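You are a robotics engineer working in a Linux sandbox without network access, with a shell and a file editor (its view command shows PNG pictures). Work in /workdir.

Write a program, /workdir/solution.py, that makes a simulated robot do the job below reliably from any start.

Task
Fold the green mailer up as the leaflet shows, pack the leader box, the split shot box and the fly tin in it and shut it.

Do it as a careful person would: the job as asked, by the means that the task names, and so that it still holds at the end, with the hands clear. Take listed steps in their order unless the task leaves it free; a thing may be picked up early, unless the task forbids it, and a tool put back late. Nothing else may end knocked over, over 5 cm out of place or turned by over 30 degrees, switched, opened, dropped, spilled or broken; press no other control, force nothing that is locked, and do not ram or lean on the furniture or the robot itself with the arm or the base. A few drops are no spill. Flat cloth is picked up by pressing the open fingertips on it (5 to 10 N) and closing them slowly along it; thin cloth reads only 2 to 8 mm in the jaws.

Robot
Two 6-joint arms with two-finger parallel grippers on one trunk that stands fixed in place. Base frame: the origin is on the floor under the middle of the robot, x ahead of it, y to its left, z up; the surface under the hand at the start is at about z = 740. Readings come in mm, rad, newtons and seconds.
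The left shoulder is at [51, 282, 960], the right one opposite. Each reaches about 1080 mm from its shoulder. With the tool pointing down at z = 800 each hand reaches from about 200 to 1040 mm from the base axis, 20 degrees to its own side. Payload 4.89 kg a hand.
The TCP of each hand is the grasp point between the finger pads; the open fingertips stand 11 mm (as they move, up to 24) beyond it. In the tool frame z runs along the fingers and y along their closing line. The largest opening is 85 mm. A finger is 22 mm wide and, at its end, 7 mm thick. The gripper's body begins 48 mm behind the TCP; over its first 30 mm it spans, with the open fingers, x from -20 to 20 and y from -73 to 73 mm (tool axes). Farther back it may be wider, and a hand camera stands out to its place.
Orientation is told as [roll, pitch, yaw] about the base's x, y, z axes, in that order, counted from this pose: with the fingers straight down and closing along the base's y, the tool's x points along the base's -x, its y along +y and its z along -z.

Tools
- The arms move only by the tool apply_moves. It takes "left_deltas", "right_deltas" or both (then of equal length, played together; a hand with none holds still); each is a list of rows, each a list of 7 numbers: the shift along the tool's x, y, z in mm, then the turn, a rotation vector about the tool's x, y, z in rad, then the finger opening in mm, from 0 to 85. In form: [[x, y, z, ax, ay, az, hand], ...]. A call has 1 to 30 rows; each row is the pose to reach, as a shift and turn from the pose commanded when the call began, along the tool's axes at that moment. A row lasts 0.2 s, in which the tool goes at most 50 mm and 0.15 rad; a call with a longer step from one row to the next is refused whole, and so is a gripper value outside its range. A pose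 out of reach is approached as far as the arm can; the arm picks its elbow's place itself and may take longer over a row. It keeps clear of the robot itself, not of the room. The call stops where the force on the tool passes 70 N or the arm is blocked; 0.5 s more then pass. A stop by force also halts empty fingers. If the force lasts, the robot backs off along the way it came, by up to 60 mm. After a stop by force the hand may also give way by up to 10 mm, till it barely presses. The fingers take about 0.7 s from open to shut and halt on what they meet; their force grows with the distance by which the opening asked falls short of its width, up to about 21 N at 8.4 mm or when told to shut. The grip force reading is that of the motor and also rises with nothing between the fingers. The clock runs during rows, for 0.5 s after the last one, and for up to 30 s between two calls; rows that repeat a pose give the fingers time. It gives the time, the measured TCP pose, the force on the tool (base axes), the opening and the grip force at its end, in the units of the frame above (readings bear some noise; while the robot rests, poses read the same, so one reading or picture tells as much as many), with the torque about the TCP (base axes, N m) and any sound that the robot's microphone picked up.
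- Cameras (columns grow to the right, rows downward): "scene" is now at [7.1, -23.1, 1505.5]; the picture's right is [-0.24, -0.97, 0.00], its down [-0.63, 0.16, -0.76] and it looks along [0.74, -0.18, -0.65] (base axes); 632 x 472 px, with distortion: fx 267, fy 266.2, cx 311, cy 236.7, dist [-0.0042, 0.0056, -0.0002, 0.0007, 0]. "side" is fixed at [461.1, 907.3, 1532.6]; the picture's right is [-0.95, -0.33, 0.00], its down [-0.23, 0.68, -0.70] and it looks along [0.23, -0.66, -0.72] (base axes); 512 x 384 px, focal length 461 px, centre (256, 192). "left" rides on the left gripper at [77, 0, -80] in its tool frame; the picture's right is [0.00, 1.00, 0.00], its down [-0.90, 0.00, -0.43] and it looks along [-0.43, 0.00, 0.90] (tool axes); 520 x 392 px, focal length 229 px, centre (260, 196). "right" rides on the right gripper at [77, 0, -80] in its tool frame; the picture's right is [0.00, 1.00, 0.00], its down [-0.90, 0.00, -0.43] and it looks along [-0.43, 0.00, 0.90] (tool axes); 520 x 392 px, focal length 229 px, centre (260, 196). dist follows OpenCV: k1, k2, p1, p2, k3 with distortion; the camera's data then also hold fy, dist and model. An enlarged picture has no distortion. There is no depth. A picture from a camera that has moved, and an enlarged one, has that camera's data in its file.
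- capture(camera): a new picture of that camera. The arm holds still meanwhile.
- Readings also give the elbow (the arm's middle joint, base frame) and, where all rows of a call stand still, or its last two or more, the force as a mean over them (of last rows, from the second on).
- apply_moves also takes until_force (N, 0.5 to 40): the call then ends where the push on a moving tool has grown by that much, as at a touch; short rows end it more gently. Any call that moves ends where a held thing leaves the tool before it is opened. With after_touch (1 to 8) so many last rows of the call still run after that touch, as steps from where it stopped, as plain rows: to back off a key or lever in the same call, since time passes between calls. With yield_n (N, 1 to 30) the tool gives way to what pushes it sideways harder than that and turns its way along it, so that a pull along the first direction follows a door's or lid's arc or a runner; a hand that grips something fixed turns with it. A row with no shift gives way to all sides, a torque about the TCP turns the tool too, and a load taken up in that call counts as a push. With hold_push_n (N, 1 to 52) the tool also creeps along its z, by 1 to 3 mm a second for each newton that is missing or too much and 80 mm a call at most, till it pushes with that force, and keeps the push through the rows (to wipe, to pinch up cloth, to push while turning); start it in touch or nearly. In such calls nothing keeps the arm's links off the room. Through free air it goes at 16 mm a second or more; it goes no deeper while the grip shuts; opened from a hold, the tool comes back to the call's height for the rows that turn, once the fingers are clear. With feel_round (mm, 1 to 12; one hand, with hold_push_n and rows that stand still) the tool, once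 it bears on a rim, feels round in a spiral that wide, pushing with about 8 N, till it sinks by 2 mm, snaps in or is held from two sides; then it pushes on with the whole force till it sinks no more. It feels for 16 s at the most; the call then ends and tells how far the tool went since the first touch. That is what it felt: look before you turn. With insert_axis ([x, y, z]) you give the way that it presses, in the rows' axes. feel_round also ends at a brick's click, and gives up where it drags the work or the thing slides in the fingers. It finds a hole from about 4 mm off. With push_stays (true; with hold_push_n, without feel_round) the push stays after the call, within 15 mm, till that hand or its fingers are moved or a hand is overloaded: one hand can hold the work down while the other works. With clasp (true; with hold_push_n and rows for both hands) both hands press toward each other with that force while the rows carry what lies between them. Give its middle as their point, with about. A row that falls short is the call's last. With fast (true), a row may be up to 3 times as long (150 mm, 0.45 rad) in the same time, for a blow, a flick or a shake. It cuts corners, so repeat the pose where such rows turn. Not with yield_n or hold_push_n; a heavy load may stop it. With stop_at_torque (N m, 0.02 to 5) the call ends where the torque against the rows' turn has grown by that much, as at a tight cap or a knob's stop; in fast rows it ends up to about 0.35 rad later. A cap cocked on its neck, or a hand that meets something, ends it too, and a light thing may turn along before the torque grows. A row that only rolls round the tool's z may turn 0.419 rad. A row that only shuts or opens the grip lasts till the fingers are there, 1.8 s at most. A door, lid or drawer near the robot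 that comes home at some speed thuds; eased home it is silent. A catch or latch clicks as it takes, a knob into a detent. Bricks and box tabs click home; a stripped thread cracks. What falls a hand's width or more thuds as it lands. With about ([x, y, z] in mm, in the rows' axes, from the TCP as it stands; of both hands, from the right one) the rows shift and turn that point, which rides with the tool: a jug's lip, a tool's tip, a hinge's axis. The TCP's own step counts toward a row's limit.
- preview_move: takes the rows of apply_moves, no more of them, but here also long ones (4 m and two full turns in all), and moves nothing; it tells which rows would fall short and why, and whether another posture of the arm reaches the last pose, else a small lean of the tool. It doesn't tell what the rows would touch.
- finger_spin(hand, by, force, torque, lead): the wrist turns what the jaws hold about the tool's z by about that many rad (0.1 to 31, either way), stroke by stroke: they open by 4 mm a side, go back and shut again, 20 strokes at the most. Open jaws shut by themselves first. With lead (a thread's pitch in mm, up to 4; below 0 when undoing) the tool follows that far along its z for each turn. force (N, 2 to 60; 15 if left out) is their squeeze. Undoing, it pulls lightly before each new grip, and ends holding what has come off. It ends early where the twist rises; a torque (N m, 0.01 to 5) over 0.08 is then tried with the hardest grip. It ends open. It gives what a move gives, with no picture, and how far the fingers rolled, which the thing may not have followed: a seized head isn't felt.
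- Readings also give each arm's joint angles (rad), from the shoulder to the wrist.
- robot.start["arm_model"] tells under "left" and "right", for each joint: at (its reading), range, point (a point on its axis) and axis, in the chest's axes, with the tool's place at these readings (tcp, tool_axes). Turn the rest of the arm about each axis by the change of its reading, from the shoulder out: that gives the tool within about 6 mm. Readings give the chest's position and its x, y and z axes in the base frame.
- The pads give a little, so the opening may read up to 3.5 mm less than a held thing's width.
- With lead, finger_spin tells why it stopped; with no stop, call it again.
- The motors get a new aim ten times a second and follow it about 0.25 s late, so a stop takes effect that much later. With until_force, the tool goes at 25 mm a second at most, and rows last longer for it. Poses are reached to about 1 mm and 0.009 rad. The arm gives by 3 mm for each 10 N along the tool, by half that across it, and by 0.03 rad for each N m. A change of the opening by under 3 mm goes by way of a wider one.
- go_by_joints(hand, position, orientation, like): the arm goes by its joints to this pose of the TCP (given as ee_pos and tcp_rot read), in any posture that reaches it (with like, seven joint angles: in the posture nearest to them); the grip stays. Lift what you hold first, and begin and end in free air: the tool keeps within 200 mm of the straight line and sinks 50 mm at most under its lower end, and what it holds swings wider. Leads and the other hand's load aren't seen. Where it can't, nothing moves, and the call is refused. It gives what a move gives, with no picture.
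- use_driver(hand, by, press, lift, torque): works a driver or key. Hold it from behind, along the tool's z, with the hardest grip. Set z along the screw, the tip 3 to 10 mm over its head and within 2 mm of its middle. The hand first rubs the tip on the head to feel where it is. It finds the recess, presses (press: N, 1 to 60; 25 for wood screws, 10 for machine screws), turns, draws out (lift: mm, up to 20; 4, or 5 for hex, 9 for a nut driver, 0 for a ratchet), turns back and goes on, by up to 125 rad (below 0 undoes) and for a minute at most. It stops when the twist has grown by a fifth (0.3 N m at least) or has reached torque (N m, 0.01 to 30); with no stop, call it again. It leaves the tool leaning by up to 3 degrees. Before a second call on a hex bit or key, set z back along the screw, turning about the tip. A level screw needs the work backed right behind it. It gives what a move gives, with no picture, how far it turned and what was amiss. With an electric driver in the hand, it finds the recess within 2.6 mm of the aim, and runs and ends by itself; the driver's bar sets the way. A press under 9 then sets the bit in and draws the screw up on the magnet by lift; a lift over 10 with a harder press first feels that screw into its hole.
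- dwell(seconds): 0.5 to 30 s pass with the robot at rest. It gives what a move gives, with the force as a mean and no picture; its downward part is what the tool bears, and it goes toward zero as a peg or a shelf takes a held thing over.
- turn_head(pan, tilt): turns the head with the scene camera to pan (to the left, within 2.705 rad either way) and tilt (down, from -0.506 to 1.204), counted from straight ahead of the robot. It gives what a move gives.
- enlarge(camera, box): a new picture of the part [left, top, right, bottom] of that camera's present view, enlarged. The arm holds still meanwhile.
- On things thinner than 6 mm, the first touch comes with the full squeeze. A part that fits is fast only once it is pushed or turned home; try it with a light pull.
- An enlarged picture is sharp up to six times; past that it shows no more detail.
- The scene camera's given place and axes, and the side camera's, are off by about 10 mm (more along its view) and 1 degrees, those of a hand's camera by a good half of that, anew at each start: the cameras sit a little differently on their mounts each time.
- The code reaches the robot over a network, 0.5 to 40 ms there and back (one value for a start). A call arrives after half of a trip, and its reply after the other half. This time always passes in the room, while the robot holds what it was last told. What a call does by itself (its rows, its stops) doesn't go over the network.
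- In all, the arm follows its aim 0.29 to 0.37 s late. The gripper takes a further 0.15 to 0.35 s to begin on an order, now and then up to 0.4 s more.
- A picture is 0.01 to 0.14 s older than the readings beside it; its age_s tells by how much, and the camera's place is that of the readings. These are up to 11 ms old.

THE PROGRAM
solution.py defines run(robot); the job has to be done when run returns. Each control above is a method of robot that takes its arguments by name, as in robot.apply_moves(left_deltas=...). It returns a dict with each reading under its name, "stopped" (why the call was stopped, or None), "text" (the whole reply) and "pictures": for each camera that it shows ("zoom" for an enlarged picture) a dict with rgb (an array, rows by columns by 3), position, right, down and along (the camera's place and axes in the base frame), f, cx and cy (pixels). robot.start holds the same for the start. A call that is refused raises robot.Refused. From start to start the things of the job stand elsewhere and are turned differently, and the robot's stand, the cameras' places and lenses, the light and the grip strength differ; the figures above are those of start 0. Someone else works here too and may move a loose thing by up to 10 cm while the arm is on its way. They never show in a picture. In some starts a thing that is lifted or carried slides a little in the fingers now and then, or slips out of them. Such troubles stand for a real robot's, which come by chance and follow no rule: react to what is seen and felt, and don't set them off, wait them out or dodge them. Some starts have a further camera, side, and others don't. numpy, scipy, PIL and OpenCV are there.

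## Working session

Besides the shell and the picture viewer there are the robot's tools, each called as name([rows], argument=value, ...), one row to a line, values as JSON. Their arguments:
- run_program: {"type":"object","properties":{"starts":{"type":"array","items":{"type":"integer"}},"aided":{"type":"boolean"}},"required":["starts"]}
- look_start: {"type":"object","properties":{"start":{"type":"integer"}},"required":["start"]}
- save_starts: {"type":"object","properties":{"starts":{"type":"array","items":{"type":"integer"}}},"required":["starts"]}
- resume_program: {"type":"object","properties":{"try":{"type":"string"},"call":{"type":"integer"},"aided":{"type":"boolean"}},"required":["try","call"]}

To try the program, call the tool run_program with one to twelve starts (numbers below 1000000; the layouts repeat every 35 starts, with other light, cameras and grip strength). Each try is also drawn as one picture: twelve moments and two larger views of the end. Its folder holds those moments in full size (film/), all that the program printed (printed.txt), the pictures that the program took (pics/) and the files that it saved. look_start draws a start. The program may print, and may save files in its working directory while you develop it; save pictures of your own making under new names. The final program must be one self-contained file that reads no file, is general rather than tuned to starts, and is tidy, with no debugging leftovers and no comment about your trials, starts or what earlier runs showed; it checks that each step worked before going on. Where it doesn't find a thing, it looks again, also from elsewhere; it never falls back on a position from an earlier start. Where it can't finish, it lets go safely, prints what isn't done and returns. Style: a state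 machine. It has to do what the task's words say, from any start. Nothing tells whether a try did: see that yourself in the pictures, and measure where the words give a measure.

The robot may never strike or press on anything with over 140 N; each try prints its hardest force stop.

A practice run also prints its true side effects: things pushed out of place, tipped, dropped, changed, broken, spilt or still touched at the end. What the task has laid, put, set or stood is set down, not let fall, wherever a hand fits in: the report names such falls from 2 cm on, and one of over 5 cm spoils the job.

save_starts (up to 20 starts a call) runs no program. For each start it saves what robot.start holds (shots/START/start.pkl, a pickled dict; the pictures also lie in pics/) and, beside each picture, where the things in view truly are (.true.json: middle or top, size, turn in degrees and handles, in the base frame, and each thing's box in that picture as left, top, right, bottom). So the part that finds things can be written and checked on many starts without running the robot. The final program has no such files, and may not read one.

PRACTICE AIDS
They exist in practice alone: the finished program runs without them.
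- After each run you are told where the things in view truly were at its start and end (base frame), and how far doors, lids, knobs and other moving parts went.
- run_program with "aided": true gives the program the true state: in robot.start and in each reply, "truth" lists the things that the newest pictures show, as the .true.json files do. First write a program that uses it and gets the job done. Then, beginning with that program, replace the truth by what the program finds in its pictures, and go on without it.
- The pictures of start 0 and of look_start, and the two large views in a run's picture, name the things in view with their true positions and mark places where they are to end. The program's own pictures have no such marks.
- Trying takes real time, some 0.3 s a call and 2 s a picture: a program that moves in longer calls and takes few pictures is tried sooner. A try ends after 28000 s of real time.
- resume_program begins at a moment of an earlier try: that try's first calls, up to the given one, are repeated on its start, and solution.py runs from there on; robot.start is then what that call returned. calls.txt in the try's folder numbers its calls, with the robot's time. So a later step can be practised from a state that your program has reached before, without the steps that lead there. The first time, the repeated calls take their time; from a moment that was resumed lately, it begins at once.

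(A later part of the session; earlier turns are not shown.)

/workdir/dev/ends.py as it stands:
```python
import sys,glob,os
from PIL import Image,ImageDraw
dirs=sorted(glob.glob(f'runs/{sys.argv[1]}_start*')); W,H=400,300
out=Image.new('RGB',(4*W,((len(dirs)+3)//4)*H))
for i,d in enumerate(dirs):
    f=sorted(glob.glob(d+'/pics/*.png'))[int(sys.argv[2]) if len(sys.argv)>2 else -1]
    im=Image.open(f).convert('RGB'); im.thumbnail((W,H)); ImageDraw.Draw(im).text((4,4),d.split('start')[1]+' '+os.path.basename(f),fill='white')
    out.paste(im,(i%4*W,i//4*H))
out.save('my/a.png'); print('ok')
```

run_program(starts=[31010,31013,31016,31019,31022,31025,31028,31031,31034,31037,31040,31043])

```text
start 31010: the program ran to its end; ended at 952 s after 420 calls; force stops 0; side effects: none; picture: runs/062_start31010/film.png
truly, at the start (base frame, mm): green mailer middle [633.0, 69.0, 741.0], turned -98.0 degrees; leader box middle [667.0, -347.0, 748.0], turned 115.0 degrees; green mailer inside top [637.0, 69.0, 743.0], turned -98.0 degrees; split shot box middle [759.0, -198.0, 748.0], turned 96.0 degrees; fly tin middle [543.0, 287.0, 749.0], turned -57.0 degrees; green mailer right inner wall middle [605.0, -128.0, 741.0], turned to -0.0 degrees (shut 90.0, open 0.0); green mailer right wall top middle [610.0, -94.0, 741.0], turned to -0.0 degrees (shut 90.0, open 0.0); green mailer right back ear middle [697.0, -59.0, 741.0], turned to 0.0 degrees (shut 90.0, open 0.0); green mailer right outer wall middle [615.0, -59.0, 741.0], turned to -0.0 degrees (shut 90.0, open 0.0); green mailer left front ear middle [569.0, 197.0, 741.0], turned to -0.0 degrees (shut 90.0, open 0.0); green mailer left inner wall middle [661.0, 266.0, 741.0], turned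 to -0.0 degrees (shut 90.0, open 0.0); green mailer left wall top middle [656.0, 232.0, 741.0], turned to -0.0 degrees (shut 90.0, open 0.0); green mailer left outer wall middle [651.0, 198.0, 741.0], turned to -0.0 degrees (shut 90.0, open 0.0); green mailer right lid wing middle [780.0, -63.0, 741.0], turned to 0.0 degrees (shut 90.0, open 0.0); green mailer right front ear middle [536.0, -36.0, 741.0], turned to -0.0 degrees (shut 90.0, open 0.0); green mailer left back ear middle [730.0, 174.0, 741.0], turned to 0.0 degrees (shut 90.0, open 0.0)
truly, at the end (base frame, mm): green mailer middle [649.0, 21.0, 741.0], turned -88.0 degrees; leader box middle [654.0, -28.0, 751.0], turned -177.0 degrees; green mailer inside top [653.0, 21.0, 743.0], turned -88.0 degrees; split shot box middle [641.0, 20.0, 751.0], turned -177.0 degrees; fly tin middle [668.0, 71.0, 752.0], turned -96.0 degrees
truly, parts that move: green mailer right inner wall turns from 90 (shut) to 0 (open) degrees: -0 at the start, -0.2 to 108.9 on the way, 86.9 at the end; green mailer right wall top turns from 90 (shut) to 0 (open) degrees: -0 at the start, -3.3 to 97.6 on the way, 92.5 at the end; green mailer right back ear turns from 90 (shut) to 0 (open) degrees: 0 at the start, -23.8 to 150.6 on the way, 89.5 at the end; green mailer right outer wall turns from 90 (shut) to 0 (open) degrees: -0 at the start, -0.1 to 90.4 on the way, 89.6 at the end; green mailer left front ear turns from 90 (shut) to 0 (open) degrees: -0 at the start, -27.9 to 153.1 on the way, 89.4 at the end; green mailer left inner wall turns from 90 (shut) to 0 (open) degrees: -0 at the start, -0.1 to 108.9 on the way, 89.3 at the end; green mailer left wall top turns from 90 (shut) to 0 (open) degrees: -0 at the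 start, -3 to 94 on the way, 90 at the end; green mailer left outer wall turns from 90 (shut) to 0 (open) degrees: -0 at the start, -0.1 to 91 on the way, 89.6 at the end
The mailer is folded, packed and shut.

start 31013: the program ran to its end; ended at 980 s after 429 calls; force stops 0; side effects: none; picture: runs/062_start31013/film.png
truly, at the start (base frame, mm): green mailer middle [753.0, -4.0, 741.0], turned 141.0 degrees; leader box middle [664.0, -339.0, 748.0], turned 14.0 degrees; green mailer inside top [751.0, -7.0, 743.0], turned 141.0 degrees; split shot box middle [820.0, -250.0, 748.0], turned -170.0 degrees; fly tin middle [723.0, 216.0, 749.0], turned -39.0 degrees; green mailer right inner wall middle [600.0, 122.0, 741.0], turned to -0.0 degrees (shut 90.0, open 0.0); green mailer right wall top middle [626.0, 101.0, 741.0], turned to -0.0 degrees (shut 90.0, open 0.0); green mailer right front ear middle [715.0, 134.0, 741.0], turned to -0.0 degrees (shut 90.0, open 0.0); green mailer right outer wall middle [653.0, 79.0, 741.0], turned to -0.0 degrees (shut 90.0, open 0.0); green mailer left lid wing middle [734.0, -201.0, 741.0], turned to 0.0 degrees (shut 90.0, open 0.0); green mailer tuck flap middle [600.0, -191.0, 741.0], turned to -0.0 degrees (shut 90.0, open 0.0); green mailer right back ear middle [611.0, 8.0, 741.0], turned to 0.0 degrees (shut 90.0, open 0.0); green mailer front wall middle [806.0, 60.0, 741.0], turned to 0.0 degrees (shut 90.0, open 0.0); green mailer lid middle [649.0, -131.0, 741.0], turned to -0.0 degrees (shut 90.0, open 0.0); green mailer right lid wing middle [564.0, -61.0, 741.0], turned to 0.0 degrees (shut 90.0, open 0.0); green mailer left back ear middle [792.0, -142.0, 741.0], turned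 to 0.0 degrees (shut 90.0, open 0.0)
truly, at the end (base frame, mm): green mailer middle [652.0, 3.0, 741.0], turned -88.0 degrees; leader box middle [660.0, -45.0, 751.0], turned 2.0 degrees; green mailer inside top [656.0, 3.0, 743.0], turned -88.0 degrees; split shot box middle [645.0, 3.0, 751.0], turned -177.0 degrees; fly tin middle [671.0, 54.0, 752.0], turned -87.0 degrees
truly, parts that move: green mailer right inner wall turns from 90 (shut) to 0 (open) degrees: -0 at the start, -0.2 to 110.4 on the way, 86.8 at the end; green mailer right wall top turns from 90 (shut) to 0 (open) degrees: -0 at the start, -3.2 to 98 on the way, 92.6 at the end; green mailer right front ear turns from 90 (shut) to 0 (open) degrees: -0 at the start, -26.4 to 150 on the way, 89.4 at the end; green mailer right outer wall turns from 90 (shut) to 0 (open) degrees: -0 at the start, -0.1 to 90.4 on the way, 89.6 at the end; green mailer left lid wing turns from 90 (shut) to 0 (open) degrees: 0 at the start, -1.5 to 161.1 on the way, 94.8 at the end; green mailer tuck flap turns from 90 (shut) to 0 (open) degrees: -0 at the start, -0.9 to 113.5 on the way, 88.3 at the end; green mailer right back ear turns from 90 (shut) to 0 (open) degrees: 0 at the start, -24.4 to 150.8 on the way, 89.5 at the end; green mailer front wall turns from 90 (shut) to 0 (open) degrees: 0 at the start, 0 to 145.9 on the way, 89.2 at the end
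The mailer is folded, packed and shut.

start 31016: the program ran to its end; ended at 1015 s after 427 calls; force stops 0; side effects: none; picture: runs/062_start31016/film.png
truly, at the start (base frame, mm): green mailer middle [740.0, -78.0, 741.0], turned -150.0 degrees; leader box middle [604.0, -413.0, 748.0], turned -26.0 degrees; green mailer inside top [742.0, -81.0, 743.0], turned -150.0 degrees; split shot box middle [552.0, -302.0, 748.0], turned 162.0 degrees; fly tin middle [712.0, 246.0, 749.0], turned 113.0 degrees; green mailer front wall middle [699.0, -6.0, 742.0], turned to 0.0 degrees (shut 90.0, open 0.0); green mailer left front ear middle [802.0, 51.0, 742.0], turned to -0.0 degrees (shut 90.0, open 0.0); green mailer right inner wall middle [567.0, -176.0, 742.0], turned to 0.0 degrees (shut 90.0, open 0.0); green mailer right back ear middle [678.0, -207.0, 741.0], turned to 0.0 degrees (shut 90.0, open 0.0); green mailer right wall top middle [597.0, -159.0, 742.0], turned to 0.0 degrees (shut 90.0, open 0.0); green mailer right lid wing middle [725.0, -275.0, 742.0], turned to 0.0 degrees (shut 90.0, open 0.0); green mailer right front ear middle [598.0, -65.0, 742.0], turned to -0.0 degrees (shut 90.0, open 0.0); green mailer right outer wall middle [627.0, -142.0, 742.0], turned to 0.0 degrees (shut 90.0, open 0.0); green mailer left outer wall middle [853.0, -14.0, 741.0], turned to -0.0 degrees (shut 90.0, open 0.0); green mailer left wall top middle [883.0, 4.0, 741.0], turned to 0.0 degrees (shut 90.0, open 0.0); green mailer left inner wall middle [913.0, 20.0, 741.0], turned to 0.0 degrees (shut 90.0, open 0.0)
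truly, at the end (base frame, mm): green mailer middle [657.0, 8.0, 741.0], turned -92.0 degrees; leader box middle [658.0, -40.0, 751.0], turned -2.0 degrees; green mailer inside top [661.0, 8.0, 743.0], turned -92.0 degrees; split shot box middle [647.0, 9.0, 751.0], turned 179.0 degrees; fly tin middle [677.0, 60.0, 752.0], turned 93.0 degrees
truly, parts that move: green mailer front wall turns from 90 (shut) to 0 (open) degrees: 0 at the start, 0 to 145.2 on the way, 89.2 at the end; green mailer left front ear turns from 90 (shut) to 0 (open) degrees: -0 at the start, -24.5 to 155.3 on the way, 89.5 at the end; green mailer right inner wall turns from 90 (shut) to 0 (open) degrees: 0 at the start, -0.2 to 103.4 on the way, 86.2 at the end; green mailer right back ear turns from 90 (shut) to 0 (open) degrees: 0 at the start, -23.8 to 149.9 on the way, 89.5 at the end; green mailer right wall top turns from 90 (shut) to 0 (open) degrees: 0 at the start, -3.4 to 94.8 on the way, 93.2 at the end; green mailer right lid wing turns from 90 (shut) to 0 (open) degrees: 0 at the start, 0 to 161.8 on the way, 95 at the end; green mailer right front ear turns from 90 (shut) to 0 (open) degrees: -0 at the start, -24.5 to 155.2 on the way, 89.7 at the end; green mailer right outer wall turns from 90 (shut) to 0 (open) degrees: 0 at the start, -0.1 to 91 on the way, 89.6 at the end
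Could not move a thing out of the way: the fly tin is not in the fingers.
Could not move a thing out of the way: the split shot box is not in the fingers.
The mailer is folded, packed and shut.

start 31019: the program ran to its end; ended at 952 s after 421 calls; force stops 0; side effects: none; picture: runs/062_start31019/film.png
truly, at the start (base frame, mm): green mailer middle [746.0, -3.0, 741.0], turned -92.0 degrees; leader box middle [547.0, -225.0, 748.0], turned 116.0 degrees; green mailer inside top [750.0, -3.0, 743.0], turned -92.0 degrees; split shot box middle [800.0, -312.0, 748.0], turned 157.0 degrees; fly tin middle [534.0, 261.0, 749.0], turned 149.0 degrees; green mailer right inner wall middle [739.0, -201.0, 741.0], turned to -0.0 degrees (shut 90.0, open 0.0); green mailer right wall top middle [741.0, -168.0, 741.0], turned to -0.0 degrees (shut 90.0, open 0.0); green mailer right outer wall middle [742.0, -133.0, 741.0], turned to -0.0 degrees (shut 90.0, open 0.0); green mailer right front ear middle [661.0, -117.0, 741.0], turned to -0.0 degrees (shut 90.0, open 0.0); green mailer left front ear middle [669.0, 118.0, 741.0], turned to -0.0 degrees (shut 90.0, open 0.0); green mailer right back ear middle [824.0, -123.0, 741.0], turned to 0.0 degrees (shut 90.0, open 0.0); green mailer left inner wall middle [753.0, 196.0, 741.0], turned to -0.0 degrees (shut 90.0, open 0.0); green mailer left wall top middle [752.0, 162.0, 741.0], turned to -0.0 degrees (shut 90.0, open 0.0); green mailer left outer wall middle [751.0, 127.0, 741.0], turned to -0.0 degrees (shut 90.0, open 0.0); green mailer right lid wing middle [907.0, -119.0, 741.0], turned to 0.0 degrees (shut 90.0, open 0.0); green mailer front wall middle [664.0, 0.0, 741.0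], turned to 0.0 degrees (shut 90.0, open 0.0)
truly, at the end (base frame, mm): green mailer middle [653.0, 28.0, 741.0], turned -92.0 degrees; leader box middle [654.0, -20.0, 751.0], turned 178.0 degrees; green mailer inside top [657.0, 27.0, 743.0], turned -92.0 degrees; split shot box middle [646.0, 28.0, 751.0], turned 177.0 degrees; fly tin middle [673.0, 77.0, 752.0], turned 115.0 degrees
truly, parts that move: green mailer right inner wall turns from 90 (shut) to 0 (open) degrees: -0 at the start, -0.2 to 110.2 on the way, 86.7 at the end; green mailer right wall top turns from 90 (shut) to 0 (open) degrees: -0 at the start, -2.2 to 96.2 on the way, 92.7 at the end; green mailer right outer wall turns from 90 (shut) to 0 (open) degrees: -0 at the start, -0.1 to 90.6 on the way, 89.6 at the end; green mailer right front ear turns from 90 (shut) to 0 (open) degrees: -0 at the start, -26.2 to 155.3 on the way, 89.6 at the end; green mailer left front ear turns from 90 (shut) to 0 (open) degrees: -0 at the start, -26.2 to 153.9 on the way, 89.5 at the end; green mailer right back ear turns from 90 (shut) to 0 (open) degrees: 0 at the start, -23.6 to 148 on the way, 89.5 at the end; green mailer left inner wall turns from 90 (shut) to 0 (open) degrees: -0 at the start, -0.2 to 109.3 on the way, 87.4 at the end; green mailer left wall top turns from 90 (shut) to 0 (open) degrees: -0 at the start, -3.4 to 94 on the way, 91.9 at the end
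The mailer is folded, packed and shut.

start 31022: the program ran to its end; ended at 1050 s after 447 calls; force stops 0; side effects: none; picture: runs/062_start31022/film.png
truly, at the start (base frame, mm): green mailer middle [760.0, 53.0, 741.0], turned 56.0 degrees; leader box middle [643.0, -317.0, 748.0], turned -18.0 degrees; green mailer inside top [757.0, 55.0, 743.0], turned 56.0 degrees; split shot box middle [741.0, -194.0, 748.0], turned -128.0 degrees; fly tin middle [715.0, 374.0, 749.0], turned 127.0 degrees; green mailer right lid wing middle [685.0, 236.0, 741.0], turned to 0.0 degrees (shut 90.0, open 0.0); green mailer left inner wall middle [649.0, -112.0, 741.0], turned to -0.0 degrees (shut 90.0, open 0.0); green mailer tuck flap middle [559.0, 188.0, 741.0], turned to -0.0 degrees (shut 90.0, open 0.0); green mailer left wall top middle [668.0, -84.0, 741.0], turned to -0.0 degrees (shut 90.0, open 0.0); green mailer lid middle [624.0, 144.0, 741.0], turned to -0.0 degrees (shut 90.0, open 0.0); green mailer right back ear middle [758.0, 196.0, 741.0], turned to 0.0 degrees (shut 90.0, open 0.0); green mailer left front ear middle [762.0, -91.0, 741.0], turned to -0.0 degrees (shut 90.0, open 0.0); green mailer left outer wall middle [688.0, -55.0, 741.0], turned to -0.0 degrees (shut 90.0, open 0.0); green mailer back wall middle [691.0, 99.0, 741.0], turned to -0.0 degrees (shut 90.0, open 0.0); green mailer right outer wall middle [833.0, 160.0, 741.0], turned to -0.0 degrees (shut 90.0, open 0.0); green mailer right wall top middle [852.0, 189.0, 741.0], turned to -0.0 degrees (shut 90.0, open 0.0)
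truly, at the end (base frame, mm): green mailer middle [649.0, 0.0, 741.0], turned -86.0 degrees; leader box middle [656.0, -48.0, 751.0], turned 4.0 degrees; green mailer inside top [653.0, 0.0, 743.0], turned -86.0 degrees; split shot box middle [642.0, -1.0, 751.0], turned -176.0 degrees; fly tin middle [666.0, 51.0, 752.0], turned 110.0 degrees
truly, parts that move: green mailer right lid wing turns from 90 (shut) to 0 (open) degrees: 0 at the start, 0 to 158.7 on the way, 93.5 at the end; green mailer left inner wall turns from 90 (shut) to 0 (open) degrees: -0 at the start, -0.1 to 107.2 on the way, 88.3 at the end; green mailer tuck flap turns from 90 (shut) to 0 (open) degrees: -0 at the start, -0.8 to 111.7 on the way, 88.2 at the end; green mailer left wall top turns from 90 (shut) to 0 (open) degrees: -0 at the start, -3.2 to 95.5 on the way, 91 at the end; green mailer lid turns from 90 (shut) to 0 (open) degrees: -0 at the start, -2.7 to 91.4 on the way, 91.4 at the end; green mailer right back ear turns from 90 (shut) to 0 (open) degrees: 0 at the start, -22.8 to 149.9 on the way, 89.5 at the end; green mailer left front ear turns from 90 (shut) to 0 (open) degrees: -0 at the start, -27.1 to 151 on the way, 89.4 at the end; green mailer left outer wall turns from 90 (shut) to 0 (open) degrees: -0 at the start, -0.1 to 90.4 on the way, 89.6 at the end
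The mailer is folded, packed and shut.

start 31025: the program ran to its end; ended at 927 s after 411 calls; force stops 0; side effects: none; picture: runs/062_start31025/film.png
truly, at the start (base frame, mm): green mailer middle [666.0, -58.0, 741.0], turned -102.0 degrees; leader box middle [815.0, -301.0, 748.0], turned 52.0 degrees; green mailer inside top [670.0, -59.0, 743.0], turned -102.0 degrees; split shot box middle [925.0, -334.0, 748.0], turned -27.0 degrees; fly tin middle [710.0, 382.0, 749.0], turned -134.0 degrees; green mailer left inner wall middle [706.0, 137.0, 741.0], turned to -0.0 degrees (shut 90.0, open 0.0); green mailer left wall top middle [699.0, 103.0, 741.0], turned to -0.0 degrees (shut 90.0, open 0.0); green mailer left outer wall middle [692.0, 69.0, 741.0], turned to -0.0 degrees (shut 90.0, open 0.0); green mailer left front ear middle [610.0, 73.0, 741.0], turned to -0.0 degrees (shut 90.0, open 0.0); green mailer left back ear middle [769.0, 41.0, 741.0], turned to 0.0 degrees (shut 90.0, open 0.0); green mailer right inner wall middle [626.0, -253.0, 741.0], turned to -0.0 degrees (shut 90.0, open 0.0); green mailer right wall top middle [633.0, -220.0, 741.0], turned to -0.0 degrees (shut 90.0, open 0.0); green mailer right outer wall middle [640.0, -186.0, 741.0], turned to -0.0 degrees (shut 90.0, open 0.0); green mailer right back ear middle [722.0, -190.0, 741.0], turned to 0.0 degrees (shut 90.0, open 0.0); green mailer right front ear middle [562.0, -157.0, 741.0], turned to -0.0 degrees (shut 90.0, open 0.0); green mailer left lid wing middle [849.0, 17.0, 741.0], turned to 0.0 degrees (shut 90.0, open 0.0)
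truly, at the end (base frame, mm): green mailer middle [693.0, 3.0, 741.0], turned -91.0 degrees; leader box middle [698.0, -45.0, 751.0], turned 0.0 degrees; green mailer inside top [697.0, 3.0, 743.0], turned -91.0 degrees; split shot box middle [686.0, 4.0, 751.0], turned 0.0 degrees; fly tin middle [712.0, 52.0, 752.0], turned -154.0 degrees
truly, parts that move: green mailer left inner wall turns from 90 (shut) to 0 (open) degrees: -0 at the start, -0.2 to 104.5 on the way, 87.6 at the end; green mailer left wall top turns from 90 (shut) to 0 (open) degrees: -0 at the start, -2.7 to 94.4 on the way, 91.7 at the end; green mailer left outer wall turns from 90 (shut) to 0 (open) degrees: -0 at the start, -0.1 to 90.9 on the way, 89.6 at the end; green mailer left front ear turns from 90 (shut) to 0 (open) degrees: -0 at the start, -25.5 to 155.8 on the way, 89.4 at the end; green mailer left back ear turns from 90 (shut) to 0 (open) degrees: 0 at the start, -11.6 to 149.9 on the way, 89.5 at the end; green mailer right inner wall turns from 90 (shut) to 0 (open) degrees: -0 at the start, -0.2 to 109.5 on the way, 87.3 at the end; green mailer right wall top turns from 90 (shut) to 0 (open) degrees: -0 at the start, -3.2 to 97.4 on the way, 92 at the end; green mailer right outer wall turns from 90 (shut) to 0 (open) degrees: -0 at the start, -0.1 to 90.4 on the way, 89.6 at the end
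The mailer is folded, packed and shut.

start 31028: the program ran to its end; ended at 950 s after 405 calls; force stops 0; side effects: none; picture: runs/062_start31028/film.png
truly, at the start (base frame, mm): green mailer middle [732.0, 24.0, 741.0], turned -163.0 degrees; leader box middle [728.0, -404.0, 748.0], turned 125.0 degrees; green mailer inside top [733.0, 20.0, 743.0], turned -163.0 degrees; split shot box middle [891.0, -374.0, 748.0], turned -62.0 degrees; fly tin middle [598.0, 160.0, 749.0], turned -34.0 degrees; green mailer right front ear middle [596.0, 68.0, 741.0], turned to -0.0 degrees (shut 90.0, open 0.0); green mailer right wall top middle [574.0, -24.0, 741.0], turned to -0.0 degrees (shut 90.0, open 0.0); green mailer right outer wall middle [608.0, -14.0, 741.0], turned to -0.0 degrees (shut 90.0, open 0.0); green mailer right inner wall middle [542.0, -34.0, 741.0], turned to -0.0 degrees (shut 90.0, open 0.0); green mailer front wall middle [708.0, 103.0, 741.0], turned to 0.0 degrees (shut 90.0, open 0.0); green mailer right back ear middle [643.0, -88.0, 741.0], turned to 0.0 degrees (shut 90.0, open 0.0); green mailer back wall middle [756.0, -55.0, 741.0], turned to -0.0 degrees (shut 90.0, open 0.0); green mailer left front ear middle [821.0, 137.0, 741.0], turned to -0.0 degrees (shut 90.0, open 0.0); green mailer right lid wing middle [675.0, -165.0, 741.0], turned to 0.0 degrees (shut 90.0, open 0.0); green mailer left outer wall middle [856.0, 62.0, 741.0], turned to -0.0 degrees (shut 90.0, open 0.0); green mailer lid middle [780.0, -133.0, 741.0], turned to -0.0 degrees (shut 90.0, open 0.0)
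truly, at the end (base frame, mm): green mailer middle [701.0, 7.0, 741.0], turned -89.0 degrees; leader box middle [707.0, -41.0, 751.0], turned -179.0 degrees; green mailer inside top [705.0, 7.0, 743.0], turned -89.0 degrees; split shot box middle [694.0, 7.0, 751.0], turned 1.0 degrees; fly tin middle [719.0, 58.0, 752.0], turned -44.0 degrees
truly, parts that move: green mailer right front ear turns from 90 (shut) to 0 (open) degrees: -0 at the start, -25.9 to 152.3 on the way, 89.4 at the end; green mailer right wall top turns from 90 (shut) to 0 (open) degrees: -0 at the start, -2.5 to 95.9 on the way, 92.1 at the end; green mailer right outer wall turns from 90 (shut) to 0 (open) degrees: -0 at the start, -0.1 to 90.6 on the way, 89.6 at the end; green mailer right inner wall turns from 90 (shut) to 0 (open) degrees: -0 at the start, -0.2 to 105.7 on the way, 87.3 at the end; green mailer front wall turns from 90 (shut) to 0 (open) degrees: 0 at the start, 0 to 145.7 on the way, 89.3 at the end; green mailer right back ear turns from 90 (shut) to 0 (open) degrees: 0 at the start, -23.9 to 151.5 on the way, 89.5 at the end; green mailer back wall turns from 90 (shut) to 0 (open) degrees: -0 at the start, -0 to 146.4 on the way, 91.2 at the end; green mailer left front ear turns from 90 (shut) to 0 (open) degrees: -0 at the start, -25.9 to 153.6 on the way, 89.4 at the end
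The mailer is folded, packed and shut.

start 31031: the program ran to its end; ended at 994 s after 429 calls; force stops 0; side effects: none; picture: runs/062_start31031/film.png
truly, at the start (base frame, mm): green mailer middle [758.0, -212.0, 741.0], turned -65.0 degrees; leader box middle [578.0, -313.0, 748.0], turned 80.0 degrees; green mailer inside top [761.0, -210.0, 743.0], turned -65.0 degrees; split shot box middle [735.0, -455.0, 748.0], turned 26.0 degrees; fly tin middle [630.0, 77.0, 749.0], turned 23.0 degrees; green mailer left inner wall middle [675.0, -31.0, 741.0], turned to -0.0 degrees (shut 90.0, open 0.0); green mailer right front ear middle [733.0, -353.0, 741.0], turned to -0.0 degrees (shut 90.0, open 0.0); green mailer left wall top middle [689.0, -62.0, 741.0], turned to -0.0 degrees (shut 90.0, open 0.0); green mailer front wall middle [683.0, -247.0, 741.0], turned to 0.0 degrees (shut 90.0, open 0.0); green mailer left outer wall middle [703.0, -94.0, 741.0], turned to -0.0 degrees (shut 90.0, open 0.0); green mailer left front ear middle [635.0, -139.0, 741.0], turned to -0.0 degrees (shut 90.0, open 0.0); green mailer right outer wall middle [812.0, -330.0, 741.0], turned to -0.0 degrees (shut 90.0, open 0.0); green mailer left back ear middle [783.0, -71.0, 741.0], turned to 0.0 degrees (shut 90.0, open 0.0); green mailer right wall top middle [827.0, -362.0, 741.0], turned to -0.0 degrees (shut 90.0, open 0.0); green mailer right inner wall middle [841.0, -393.0, 741.0], turned to -0.0 degrees (shut 90.0, open 0.0); green mailer left lid wing middle [861.0, -43.0, 741.0], turned to 0.0 degrees (shut 90.0, open 0.0)
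truly, at the end (base frame, mm): green mailer middle [649.0, -2.0, 741.0], turned -87.0 degrees; leader box middle [653.0, -52.0, 751.0], turned -176.0 degrees; green mailer inside top [653.0, -2.0, 743.0], turned -87.0 degrees; split shot box middle [641.0, -2.0, 751.0], turned 4.0 degrees; fly tin middle [667.0, 49.0, 752.0], turned 8.0 degrees
truly, parts that move: green mailer left inner wall turns from 90 (shut) to 0 (open) degrees: -0 at the start, -0.1 to 107 on the way, 89.2 at the end; green mailer right front ear turns from 90 (shut) to 0 (open) degrees: -0 at the start, -24.2 to 155.3 on the way, 89.6 at the end; green mailer left wall top turns from 90 (shut) to 0 (open) degrees: -0 at the start, -2.9 to 93.1 on the way, 90.1 at the end; green mailer front wall turns from 90 (shut) to 0 (open) degrees: 0 at the start, 0 to 145.1 on the way, 89.3 at the end; green mailer left outer wall turns from 90 (shut) to 0 (open) degrees: -0 at the start, -0.1 to 91 on the way, 89.6 at the end; green mailer left front ear turns from 90 (shut) to 0 (open) degrees: -0 at the start, -24.2 to 154.3 on the way, 89.4 at the end; green mailer right outer wall turns from 90 (shut) to 0 (open) degrees: -0 at the start, -0.1 to 90.6 on the way, 89.6 at the end; green mailer left back ear turns from 90 (shut) to 0 (open) degrees: 0 at the start, -9.7 to 152.5 on the way, 89.5 at the end
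The mailer is folded, packed and shut.

start 31034: the program ran to its end; ended at 910 s after 404 calls; force stops 0; side effects: none; picture: runs/062_start31034/film.png
truly, at the start (base frame, mm): green mailer middle [544.0, 1.0, 741.0], turned -82.0 degrees; leader box middle [688.0, -179.0, 748.0], turned 113.0 degrees; green mailer inside top [548.0, 1.0, 743.0], turned -82.0 degrees; split shot box middle [504.0, -317.0, 748.0], turned 64.0 degrees; fly tin middle [630.0, 387.0, 749.0], turned -95.0 degrees; green mailer left inner wall middle [517.0, 198.0, 741.0], turned to -0.0 degrees (shut 90.0, open 0.0); green mailer left wall top middle [522.0, 164.0, 741.0], turned to -0.0 degrees (shut 90.0, open 0.0); green mailer right inner wall middle [572.0, -196.0, 741.0], turned to -0.0 degrees (shut 90.0, open 0.0); green mailer left back ear middle [609.0, 128.0, 741.0], turned to 0.0 degrees (shut 90.0, open 0.0); green mailer right wall top middle [567.0, -163.0, 741.0], turned to -0.0 degrees (shut 90.0, open 0.0); green mailer left outer wall middle [526.0, 129.0, 741.0], turned to -0.0 degrees (shut 90.0, open 0.0); green mailer right outer wall middle [562.0, -128.0, 741.0], turned to -0.0 degrees (shut 90.0, open 0.0); green mailer left lid wing middle [692.0, 132.0, 741.0], turned to 0.0 degrees (shut 90.0, open 0.0); green mailer right front ear middle [480.0, -127.0, 741.0], turned to -0.0 degrees (shut 90.0, open 0.0); green mailer right back ear middle [641.0, -105.0, 741.0], turned to 0.0 degrees (shut 90.0, open 0.0); green mailer left front ear middle [447.0, 106.0, 741.0], turned to -0.0 degrees (shut 90.0, open 0.0)
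truly, at the end (base frame, mm): green mailer middle [576.0, 18.0, 741.0], turned -87.0 degrees; leader box middle [583.0, -30.0, 751.0], turned -176.0 degrees; green mailer inside top [580.0, 19.0, 743.0], turned -87.0 degrees; split shot box middle [568.0, 18.0, 751.0], turned 3.0 degrees; fly tin middle [592.0, 70.0, 752.0], turned -113.0 degrees; green mailer left wall top middle [572.0, 113.0, 804.0], turned to 92.0 degrees (shut 90.0, open 0.0)
truly, parts that move: green mailer left inner wall turns from 90 (shut) to 0 (open) degrees: -0 at the start, -0.2 to 105.3 on the way, 87.3 at the end; green mailer left wall top turns from 90 (shut) to 0 (open) degrees: -0 at the start, -3.3 to 95.4 on the way, 92 at the end; green mailer right inner wall turns from 90 (shut) to 0 (open) degrees: -0 at the start, -0.2 to 109.5 on the way, 86.3 at the end; green mailer left back ear turns from 90 (shut) to 0 (open) degrees: 0 at the start, -11.4 to 151.8 on the way, 89.5 at the end; green mailer right wall top turns from 90 (shut) to 0 (open) degrees: -0 at the start, -3.2 to 98.5 on the way, 93 at the end; green mailer left outer wall turns from 90 (shut) to 0 (open) degrees: -0 at the start, -0.1 to 90.4 on the way, 89.6 at the end; green mailer right outer wall turns from 90 (shut) to 0 (open) degrees: -0 at the start, -0.1 to 90.4 on the way, 89.6 at the end; green mailer left lid wing turns from 90 (shut) to 0 (open) degrees: 0 at the start, -1 to 163.1 on the way, 95.9 at the end
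The mailer is folded, packed and shut.

start 31037: the program ran to its end; ended at 970 s after 420 calls; force stops 0; side effects: none; picture: runs/062_start31037/film.png
truly, at the start (base frame, mm): green mailer middle [610.0, 52.0, 741.0], turned -119.0 degrees; leader box middle [916.0, -261.0, 748.0], turned -6.0 degrees; green mailer inside top [613.0, 50.0, 743.0], turned -119.0 degrees; split shot box middle [605.0, -205.0, 748.0], turned 146.0 degrees; fly tin middle [635.0, 335.0, 749.0], turned 179.0 degrees; green mailer left front ear middle [595.0, 194.0, 741.0], turned to -0.0 degrees (shut 90.0, open 0.0); green mailer right lid wing middle [700.0, -124.0, 741.0], turned to 0.0 degrees (shut 90.0, open 0.0); green mailer right back ear middle [624.0, -90.0, 741.0], turned to 0.0 degrees (shut 90.0, open 0.0); green mailer front wall middle [537.0, 92.0, 741.0], turned to 0.0 degrees (shut 90.0, open 0.0); green mailer right inner wall middle [514.0, -122.0, 741.0], turned to -0.0 degrees (shut 90.0, open 0.0); green mailer right wall top middle [530.0, -92.0, 741.0], turned to -0.0 degrees (shut 90.0, open 0.0); green mailer left outer wall middle [673.0, 166.0, 741.0], turned to -0.0 degrees (shut 90.0, open 0.0); green mailer right outer wall middle [547.0, -62.0, 741.0], turned to -0.0 degrees (shut 90.0, open 0.0); green mailer left wall top middle [689.0, 196.0, 741.0], turned to -0.0 degrees (shut 90.0, open 0.0); green mailer left inner wall middle [706.0, 226.0, 741.0], turned to -0.0 degrees (shut 90.0, open 0.0); green mailer right front ear middle [481.0, -12.0, 741.0], turned to -0.0 degrees (shut 90.0, open 0.0)
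truly, at the end (base frame, mm): green mailer middle [648.0, 26.0, 741.0], turned -92.0 degrees; leader box middle [649.0, -24.0, 751.0], turned -2.0 degrees; green mailer inside top [652.0, 26.0, 743.0], turned -92.0 degrees; split shot box middle [640.0, 26.0, 751.0], turned 177.0 degrees; fly tin middle [669.0, 75.0, 752.0], turned 156.0 degrees
truly, parts that move: green mailer left front ear turns from 90 (shut) to 0 (open) degrees: -0 at the start, -26.3 to 152.4 on the way, 89.4 at the end; green mailer right lid wing turns from 90 (shut) to 0 (open) degrees: 0 at the start, 0 to 159.1 on the way, 94.4 at the end; green mailer right back ear turns from 90 (shut) to 0 (open) degrees: 0 at the start, -23.9 to 149.5 on the way, 89.5 at the end; green mailer front wall turns from 90 (shut) to 0 (open) degrees: 0 at the start, 0 to 145.9 on the way, 89.2 at the end; green mailer right inner wall turns from 90 (shut) to 0 (open) degrees: -0 at the start, -0.2 to 110.3 on the way, 86.6 at the end; green mailer right wall top turns from 90 (shut) to 0 (open) degrees: -0 at the start, -2.8 to 97.9 on the way, 92.7 at the end; green mailer left outer wall turns from 90 (shut) to 0 (open) degrees: -0 at the start, -0.1 to 90.9 on the way, 89.6 at the end; green mailer right outer wall turns from 90 (shut) to 0 (open) degrees: -0 at the start, -0.1 to 90.4 on the way, 89.6 at the end
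The mailer is folded, packed and shut.

start 31040: the program ran to its end; ended at 963 s after 403 calls; force stops 0; side effects: none; picture: runs/062_start31040/film.png
truly, at the start (base frame, mm): green mailer middle [732.0, -120.0, 741.0], turned 33.0 degrees; leader box middle [613.0, -334.0, 748.0], turned 64.0 degrees; green mailer inside top [730.0, -116.0, 743.0], turned 33.0 degrees; split shot box middle [799.0, -376.0, 748.0], turned 60.0 degrees; fly tin middle [702.0, 314.0, 749.0], turned 6.0 degrees; green mailer tuck flap middle [602.0, 84.0, 741.0], turned to -0.0 degrees (shut 90.0, open 0.0); green mailer lid middle [644.0, 19.0, 741.0], turned to -0.0 degrees (shut 90.0, open 0.0); green mailer right lid wing middle [737.0, 78.0, 741.0], turned to 0.0 degrees (shut 90.0, open 0.0); green mailer back wall middle [688.0, -50.0, 741.0], turned to -0.0 degrees (shut 90.0, open 0.0); green mailer left lid wing middle [551.0, -41.0, 741.0], turned to 0.0 degrees (shut 90.0, open 0.0); green mailer right back ear middle [787.0, 12.0, 741.0], turned to 0.0 degrees (shut 90.0, open 0.0); green mailer left back ear middle [589.0, -114.0, 741.0], turned to 0.0 degrees (shut 90.0, open 0.0); green mailer right outer wall middle [842.0, -50.0, 741.0], turned to -0.0 degrees (shut 90.0, open 0.0); green mailer left front ear middle [677.0, -252.0, 741.0], turned to -0.0 degrees (shut 90.0, open 0.0); green mailer right wall top middle [871.0, -31.0, 741.0], turned to -0.0 degrees (shut 90.0, open 0.0); green mailer left inner wall middle [565.0, -227.0, 741.0], turned to -0.0 degrees (shut 90.0, open 0.0)
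truly, at the end (base frame, mm): green mailer middle [647.0, 5.0, 741.0], turned -90.0 degrees; leader box middle [650.0, -44.0, 751.0], turned 0.0 degrees; green mailer inside top [651.0, 5.0, 743.0], turned -90.0 degrees; split shot box middle [637.0, 4.0, 751.0], turned 1.0 degrees; fly tin middle [667.0, 56.0, 752.0], turned -5.0 degrees
truly, parts that move: green mailer tuck flap turns from 90 (shut) to 0 (open) degrees: -0 at the start, -0.6 to 113.2 on the way, 88.3 at the end; green mailer lid turns from 90 (shut) to 0 (open) degrees: -0 at the start, -3.2 to 91.4 on the way, 91.3 at the end; green mailer right lid wing turns from 90 (shut) to 0 (open) degrees: 0 at the start, 0 to 159.4 on the way, 93.9 at the end; green mailer back wall turns from 90 (shut) to 0 (open) degrees: -0 at the start, -0 to 146.9 on the way, 91.2 at the end; green mailer left lid wing turns from 90 (shut) to 0 (open) degrees: 0 at the start, -1.2 to 162.1 on the way, 95.6 at the end; green mailer right back ear turns from 90 (shut) to 0 (open) degrees: 0 at the start, -24.4 to 147.5 on the way, 89.5 at the end; green mailer left back ear turns from 90 (shut) to 0 (open) degrees: 0 at the start, -11.4 to 152.5 on the way, 89.4 at the end; green mailer right outer wall turns from 90 (shut) to 0 (open) degrees: -0 at the start, -0.1 to 90.4 on the way, 89.6 at the end
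The mailer is folded, packed and shut.

start 31043: the program ran to its end; ended at 1038 s after 461 calls; force stops 0; side effects: none; picture: runs/062_start31043/film.png
truly, at the start (base frame, mm): green mailer middle [812.0, -54.0, 741.0], turned 37.0 degrees; leader box middle [739.0, -436.0, 748.0], turned 46.0 degrees; green mailer inside top [809.0, -51.0, 743.0], turned 37.0 degrees; split shot box middle [752.0, -327.0, 748.0], turned 67.0 degrees; fly tin middle [663.0, 251.0, 749.0], turned -17.0 degrees; green mailer left inner wall middle [654.0, -175.0, 741.0], turned to -0.0 degrees (shut 90.0, open 0.0); green mailer left front ear middle [768.0, -191.0, 741.0], turned to -0.0 degrees (shut 90.0, open 0.0); green mailer tuck flap middle [664.0, 138.0, 741.0], turned to -0.0 degrees (shut 90.0, open 0.0); green mailer left wall top middle [681.0, -155.0, 741.0], turned to -0.0 degrees (shut 90.0, open 0.0); green mailer left outer wall middle [709.0, -133.0, 741.0], turned to -0.0 degrees (shut 90.0, open 0.0); green mailer left lid wing middle [624.0, 9.0, 741.0], turned to 0.0 degrees (shut 90.0, open 0.0); green mailer lid middle [712.0, 76.0, 741.0], turned to -0.0 degrees (shut 90.0, open 0.0); green mailer left back ear middle [669.0, -61.0, 741.0], turned to 0.0 degrees (shut 90.0, open 0.0); green mailer front wall middle [862.0, -120.0, 741.0], turned to 0.0 degrees (shut 90.0, open 0.0); green mailer right lid wing middle [799.0, 143.0, 741.0], turned to 0.0 degrees (shut 90.0, open 0.0); green mailer back wall middle [761.0, 12.0, 741.0], turned to -0.0 degrees (shut 90.0, open 0.0)
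truly, at the end (base frame, mm): green mailer middle [693.0, 3.0, 741.0], turned -86.0 degrees; leader box middle [701.0, -46.0, 751.0], turned 5.0 degrees; green mailer inside top [697.0, 3.0, 743.0], turned -86.0 degrees; split shot box middle [685.0, 2.0, 751.0], turned 4.0 degrees; fly tin middle [708.0, 55.0, 752.0], turned -41.0 degrees
truly, parts that move: green mailer left inner wall turns from 90 (shut) to 0 (open) degrees: -0 at the start, -0.1 to 108.7 on the way, 87.6 at the end; green mailer left front ear turns from 90 (shut) to 0 (open) degrees: -0 at the start, -26.4 to 152.4 on the way, 89.4 at the end; green mailer tuck flap turns from 90 (shut) to 0 (open) degrees: -0 at the start, -0.4 to 113.5 on the way, 88.3 at the end; green mailer left wall top turns from 90 (shut) to 0 (open) degrees: -0 at the start, -3 to 94.6 on the way, 91.7 at the end; green mailer left outer wall turns from 90 (shut) to 0 (open) degrees: -0 at the start, -0.1 to 90.8 on the way, 89.6 at the end; green mailer left lid wing turns from 90 (shut) to 0 (open) degrees: 0 at the start, -1.5 to 161.7 on the way, 95.5 at the end; green mailer lid turns from 90 (shut) to 0 (open) degrees: -0 at the start, -3.1 to 91.4 on the way, 91.3 at the end; green mailer left back ear turns from 90 (shut) to 0 (open) degrees: 0 at the start, -10.2 to 151.9 on the way, 89.4 at the end
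Could not pack the split shot box: the split shot box is not in the fingers.
Could not pack the split shot box: the split shot box is not in the fingers.
The mailer is folded, packed and shut.
```

```bash
cd /workdir && python3 dev/ends.py 062 && echo ok && ls runs/062_start31016 runs/062_start31016/film
```

```text
ok
ok
runs/062_start31016:
calls.txt
film
film.png
pics
printed.txt
solution.py

runs/062_start31016/film:
00_0s.png
01_30s.png
02_62s.png
03_112s.png
04_170s.png
05_217s.png
06_320s.png
07_404s.png
08_564s.png
09_776s.png
10_869s.png
11_1015s.png
```

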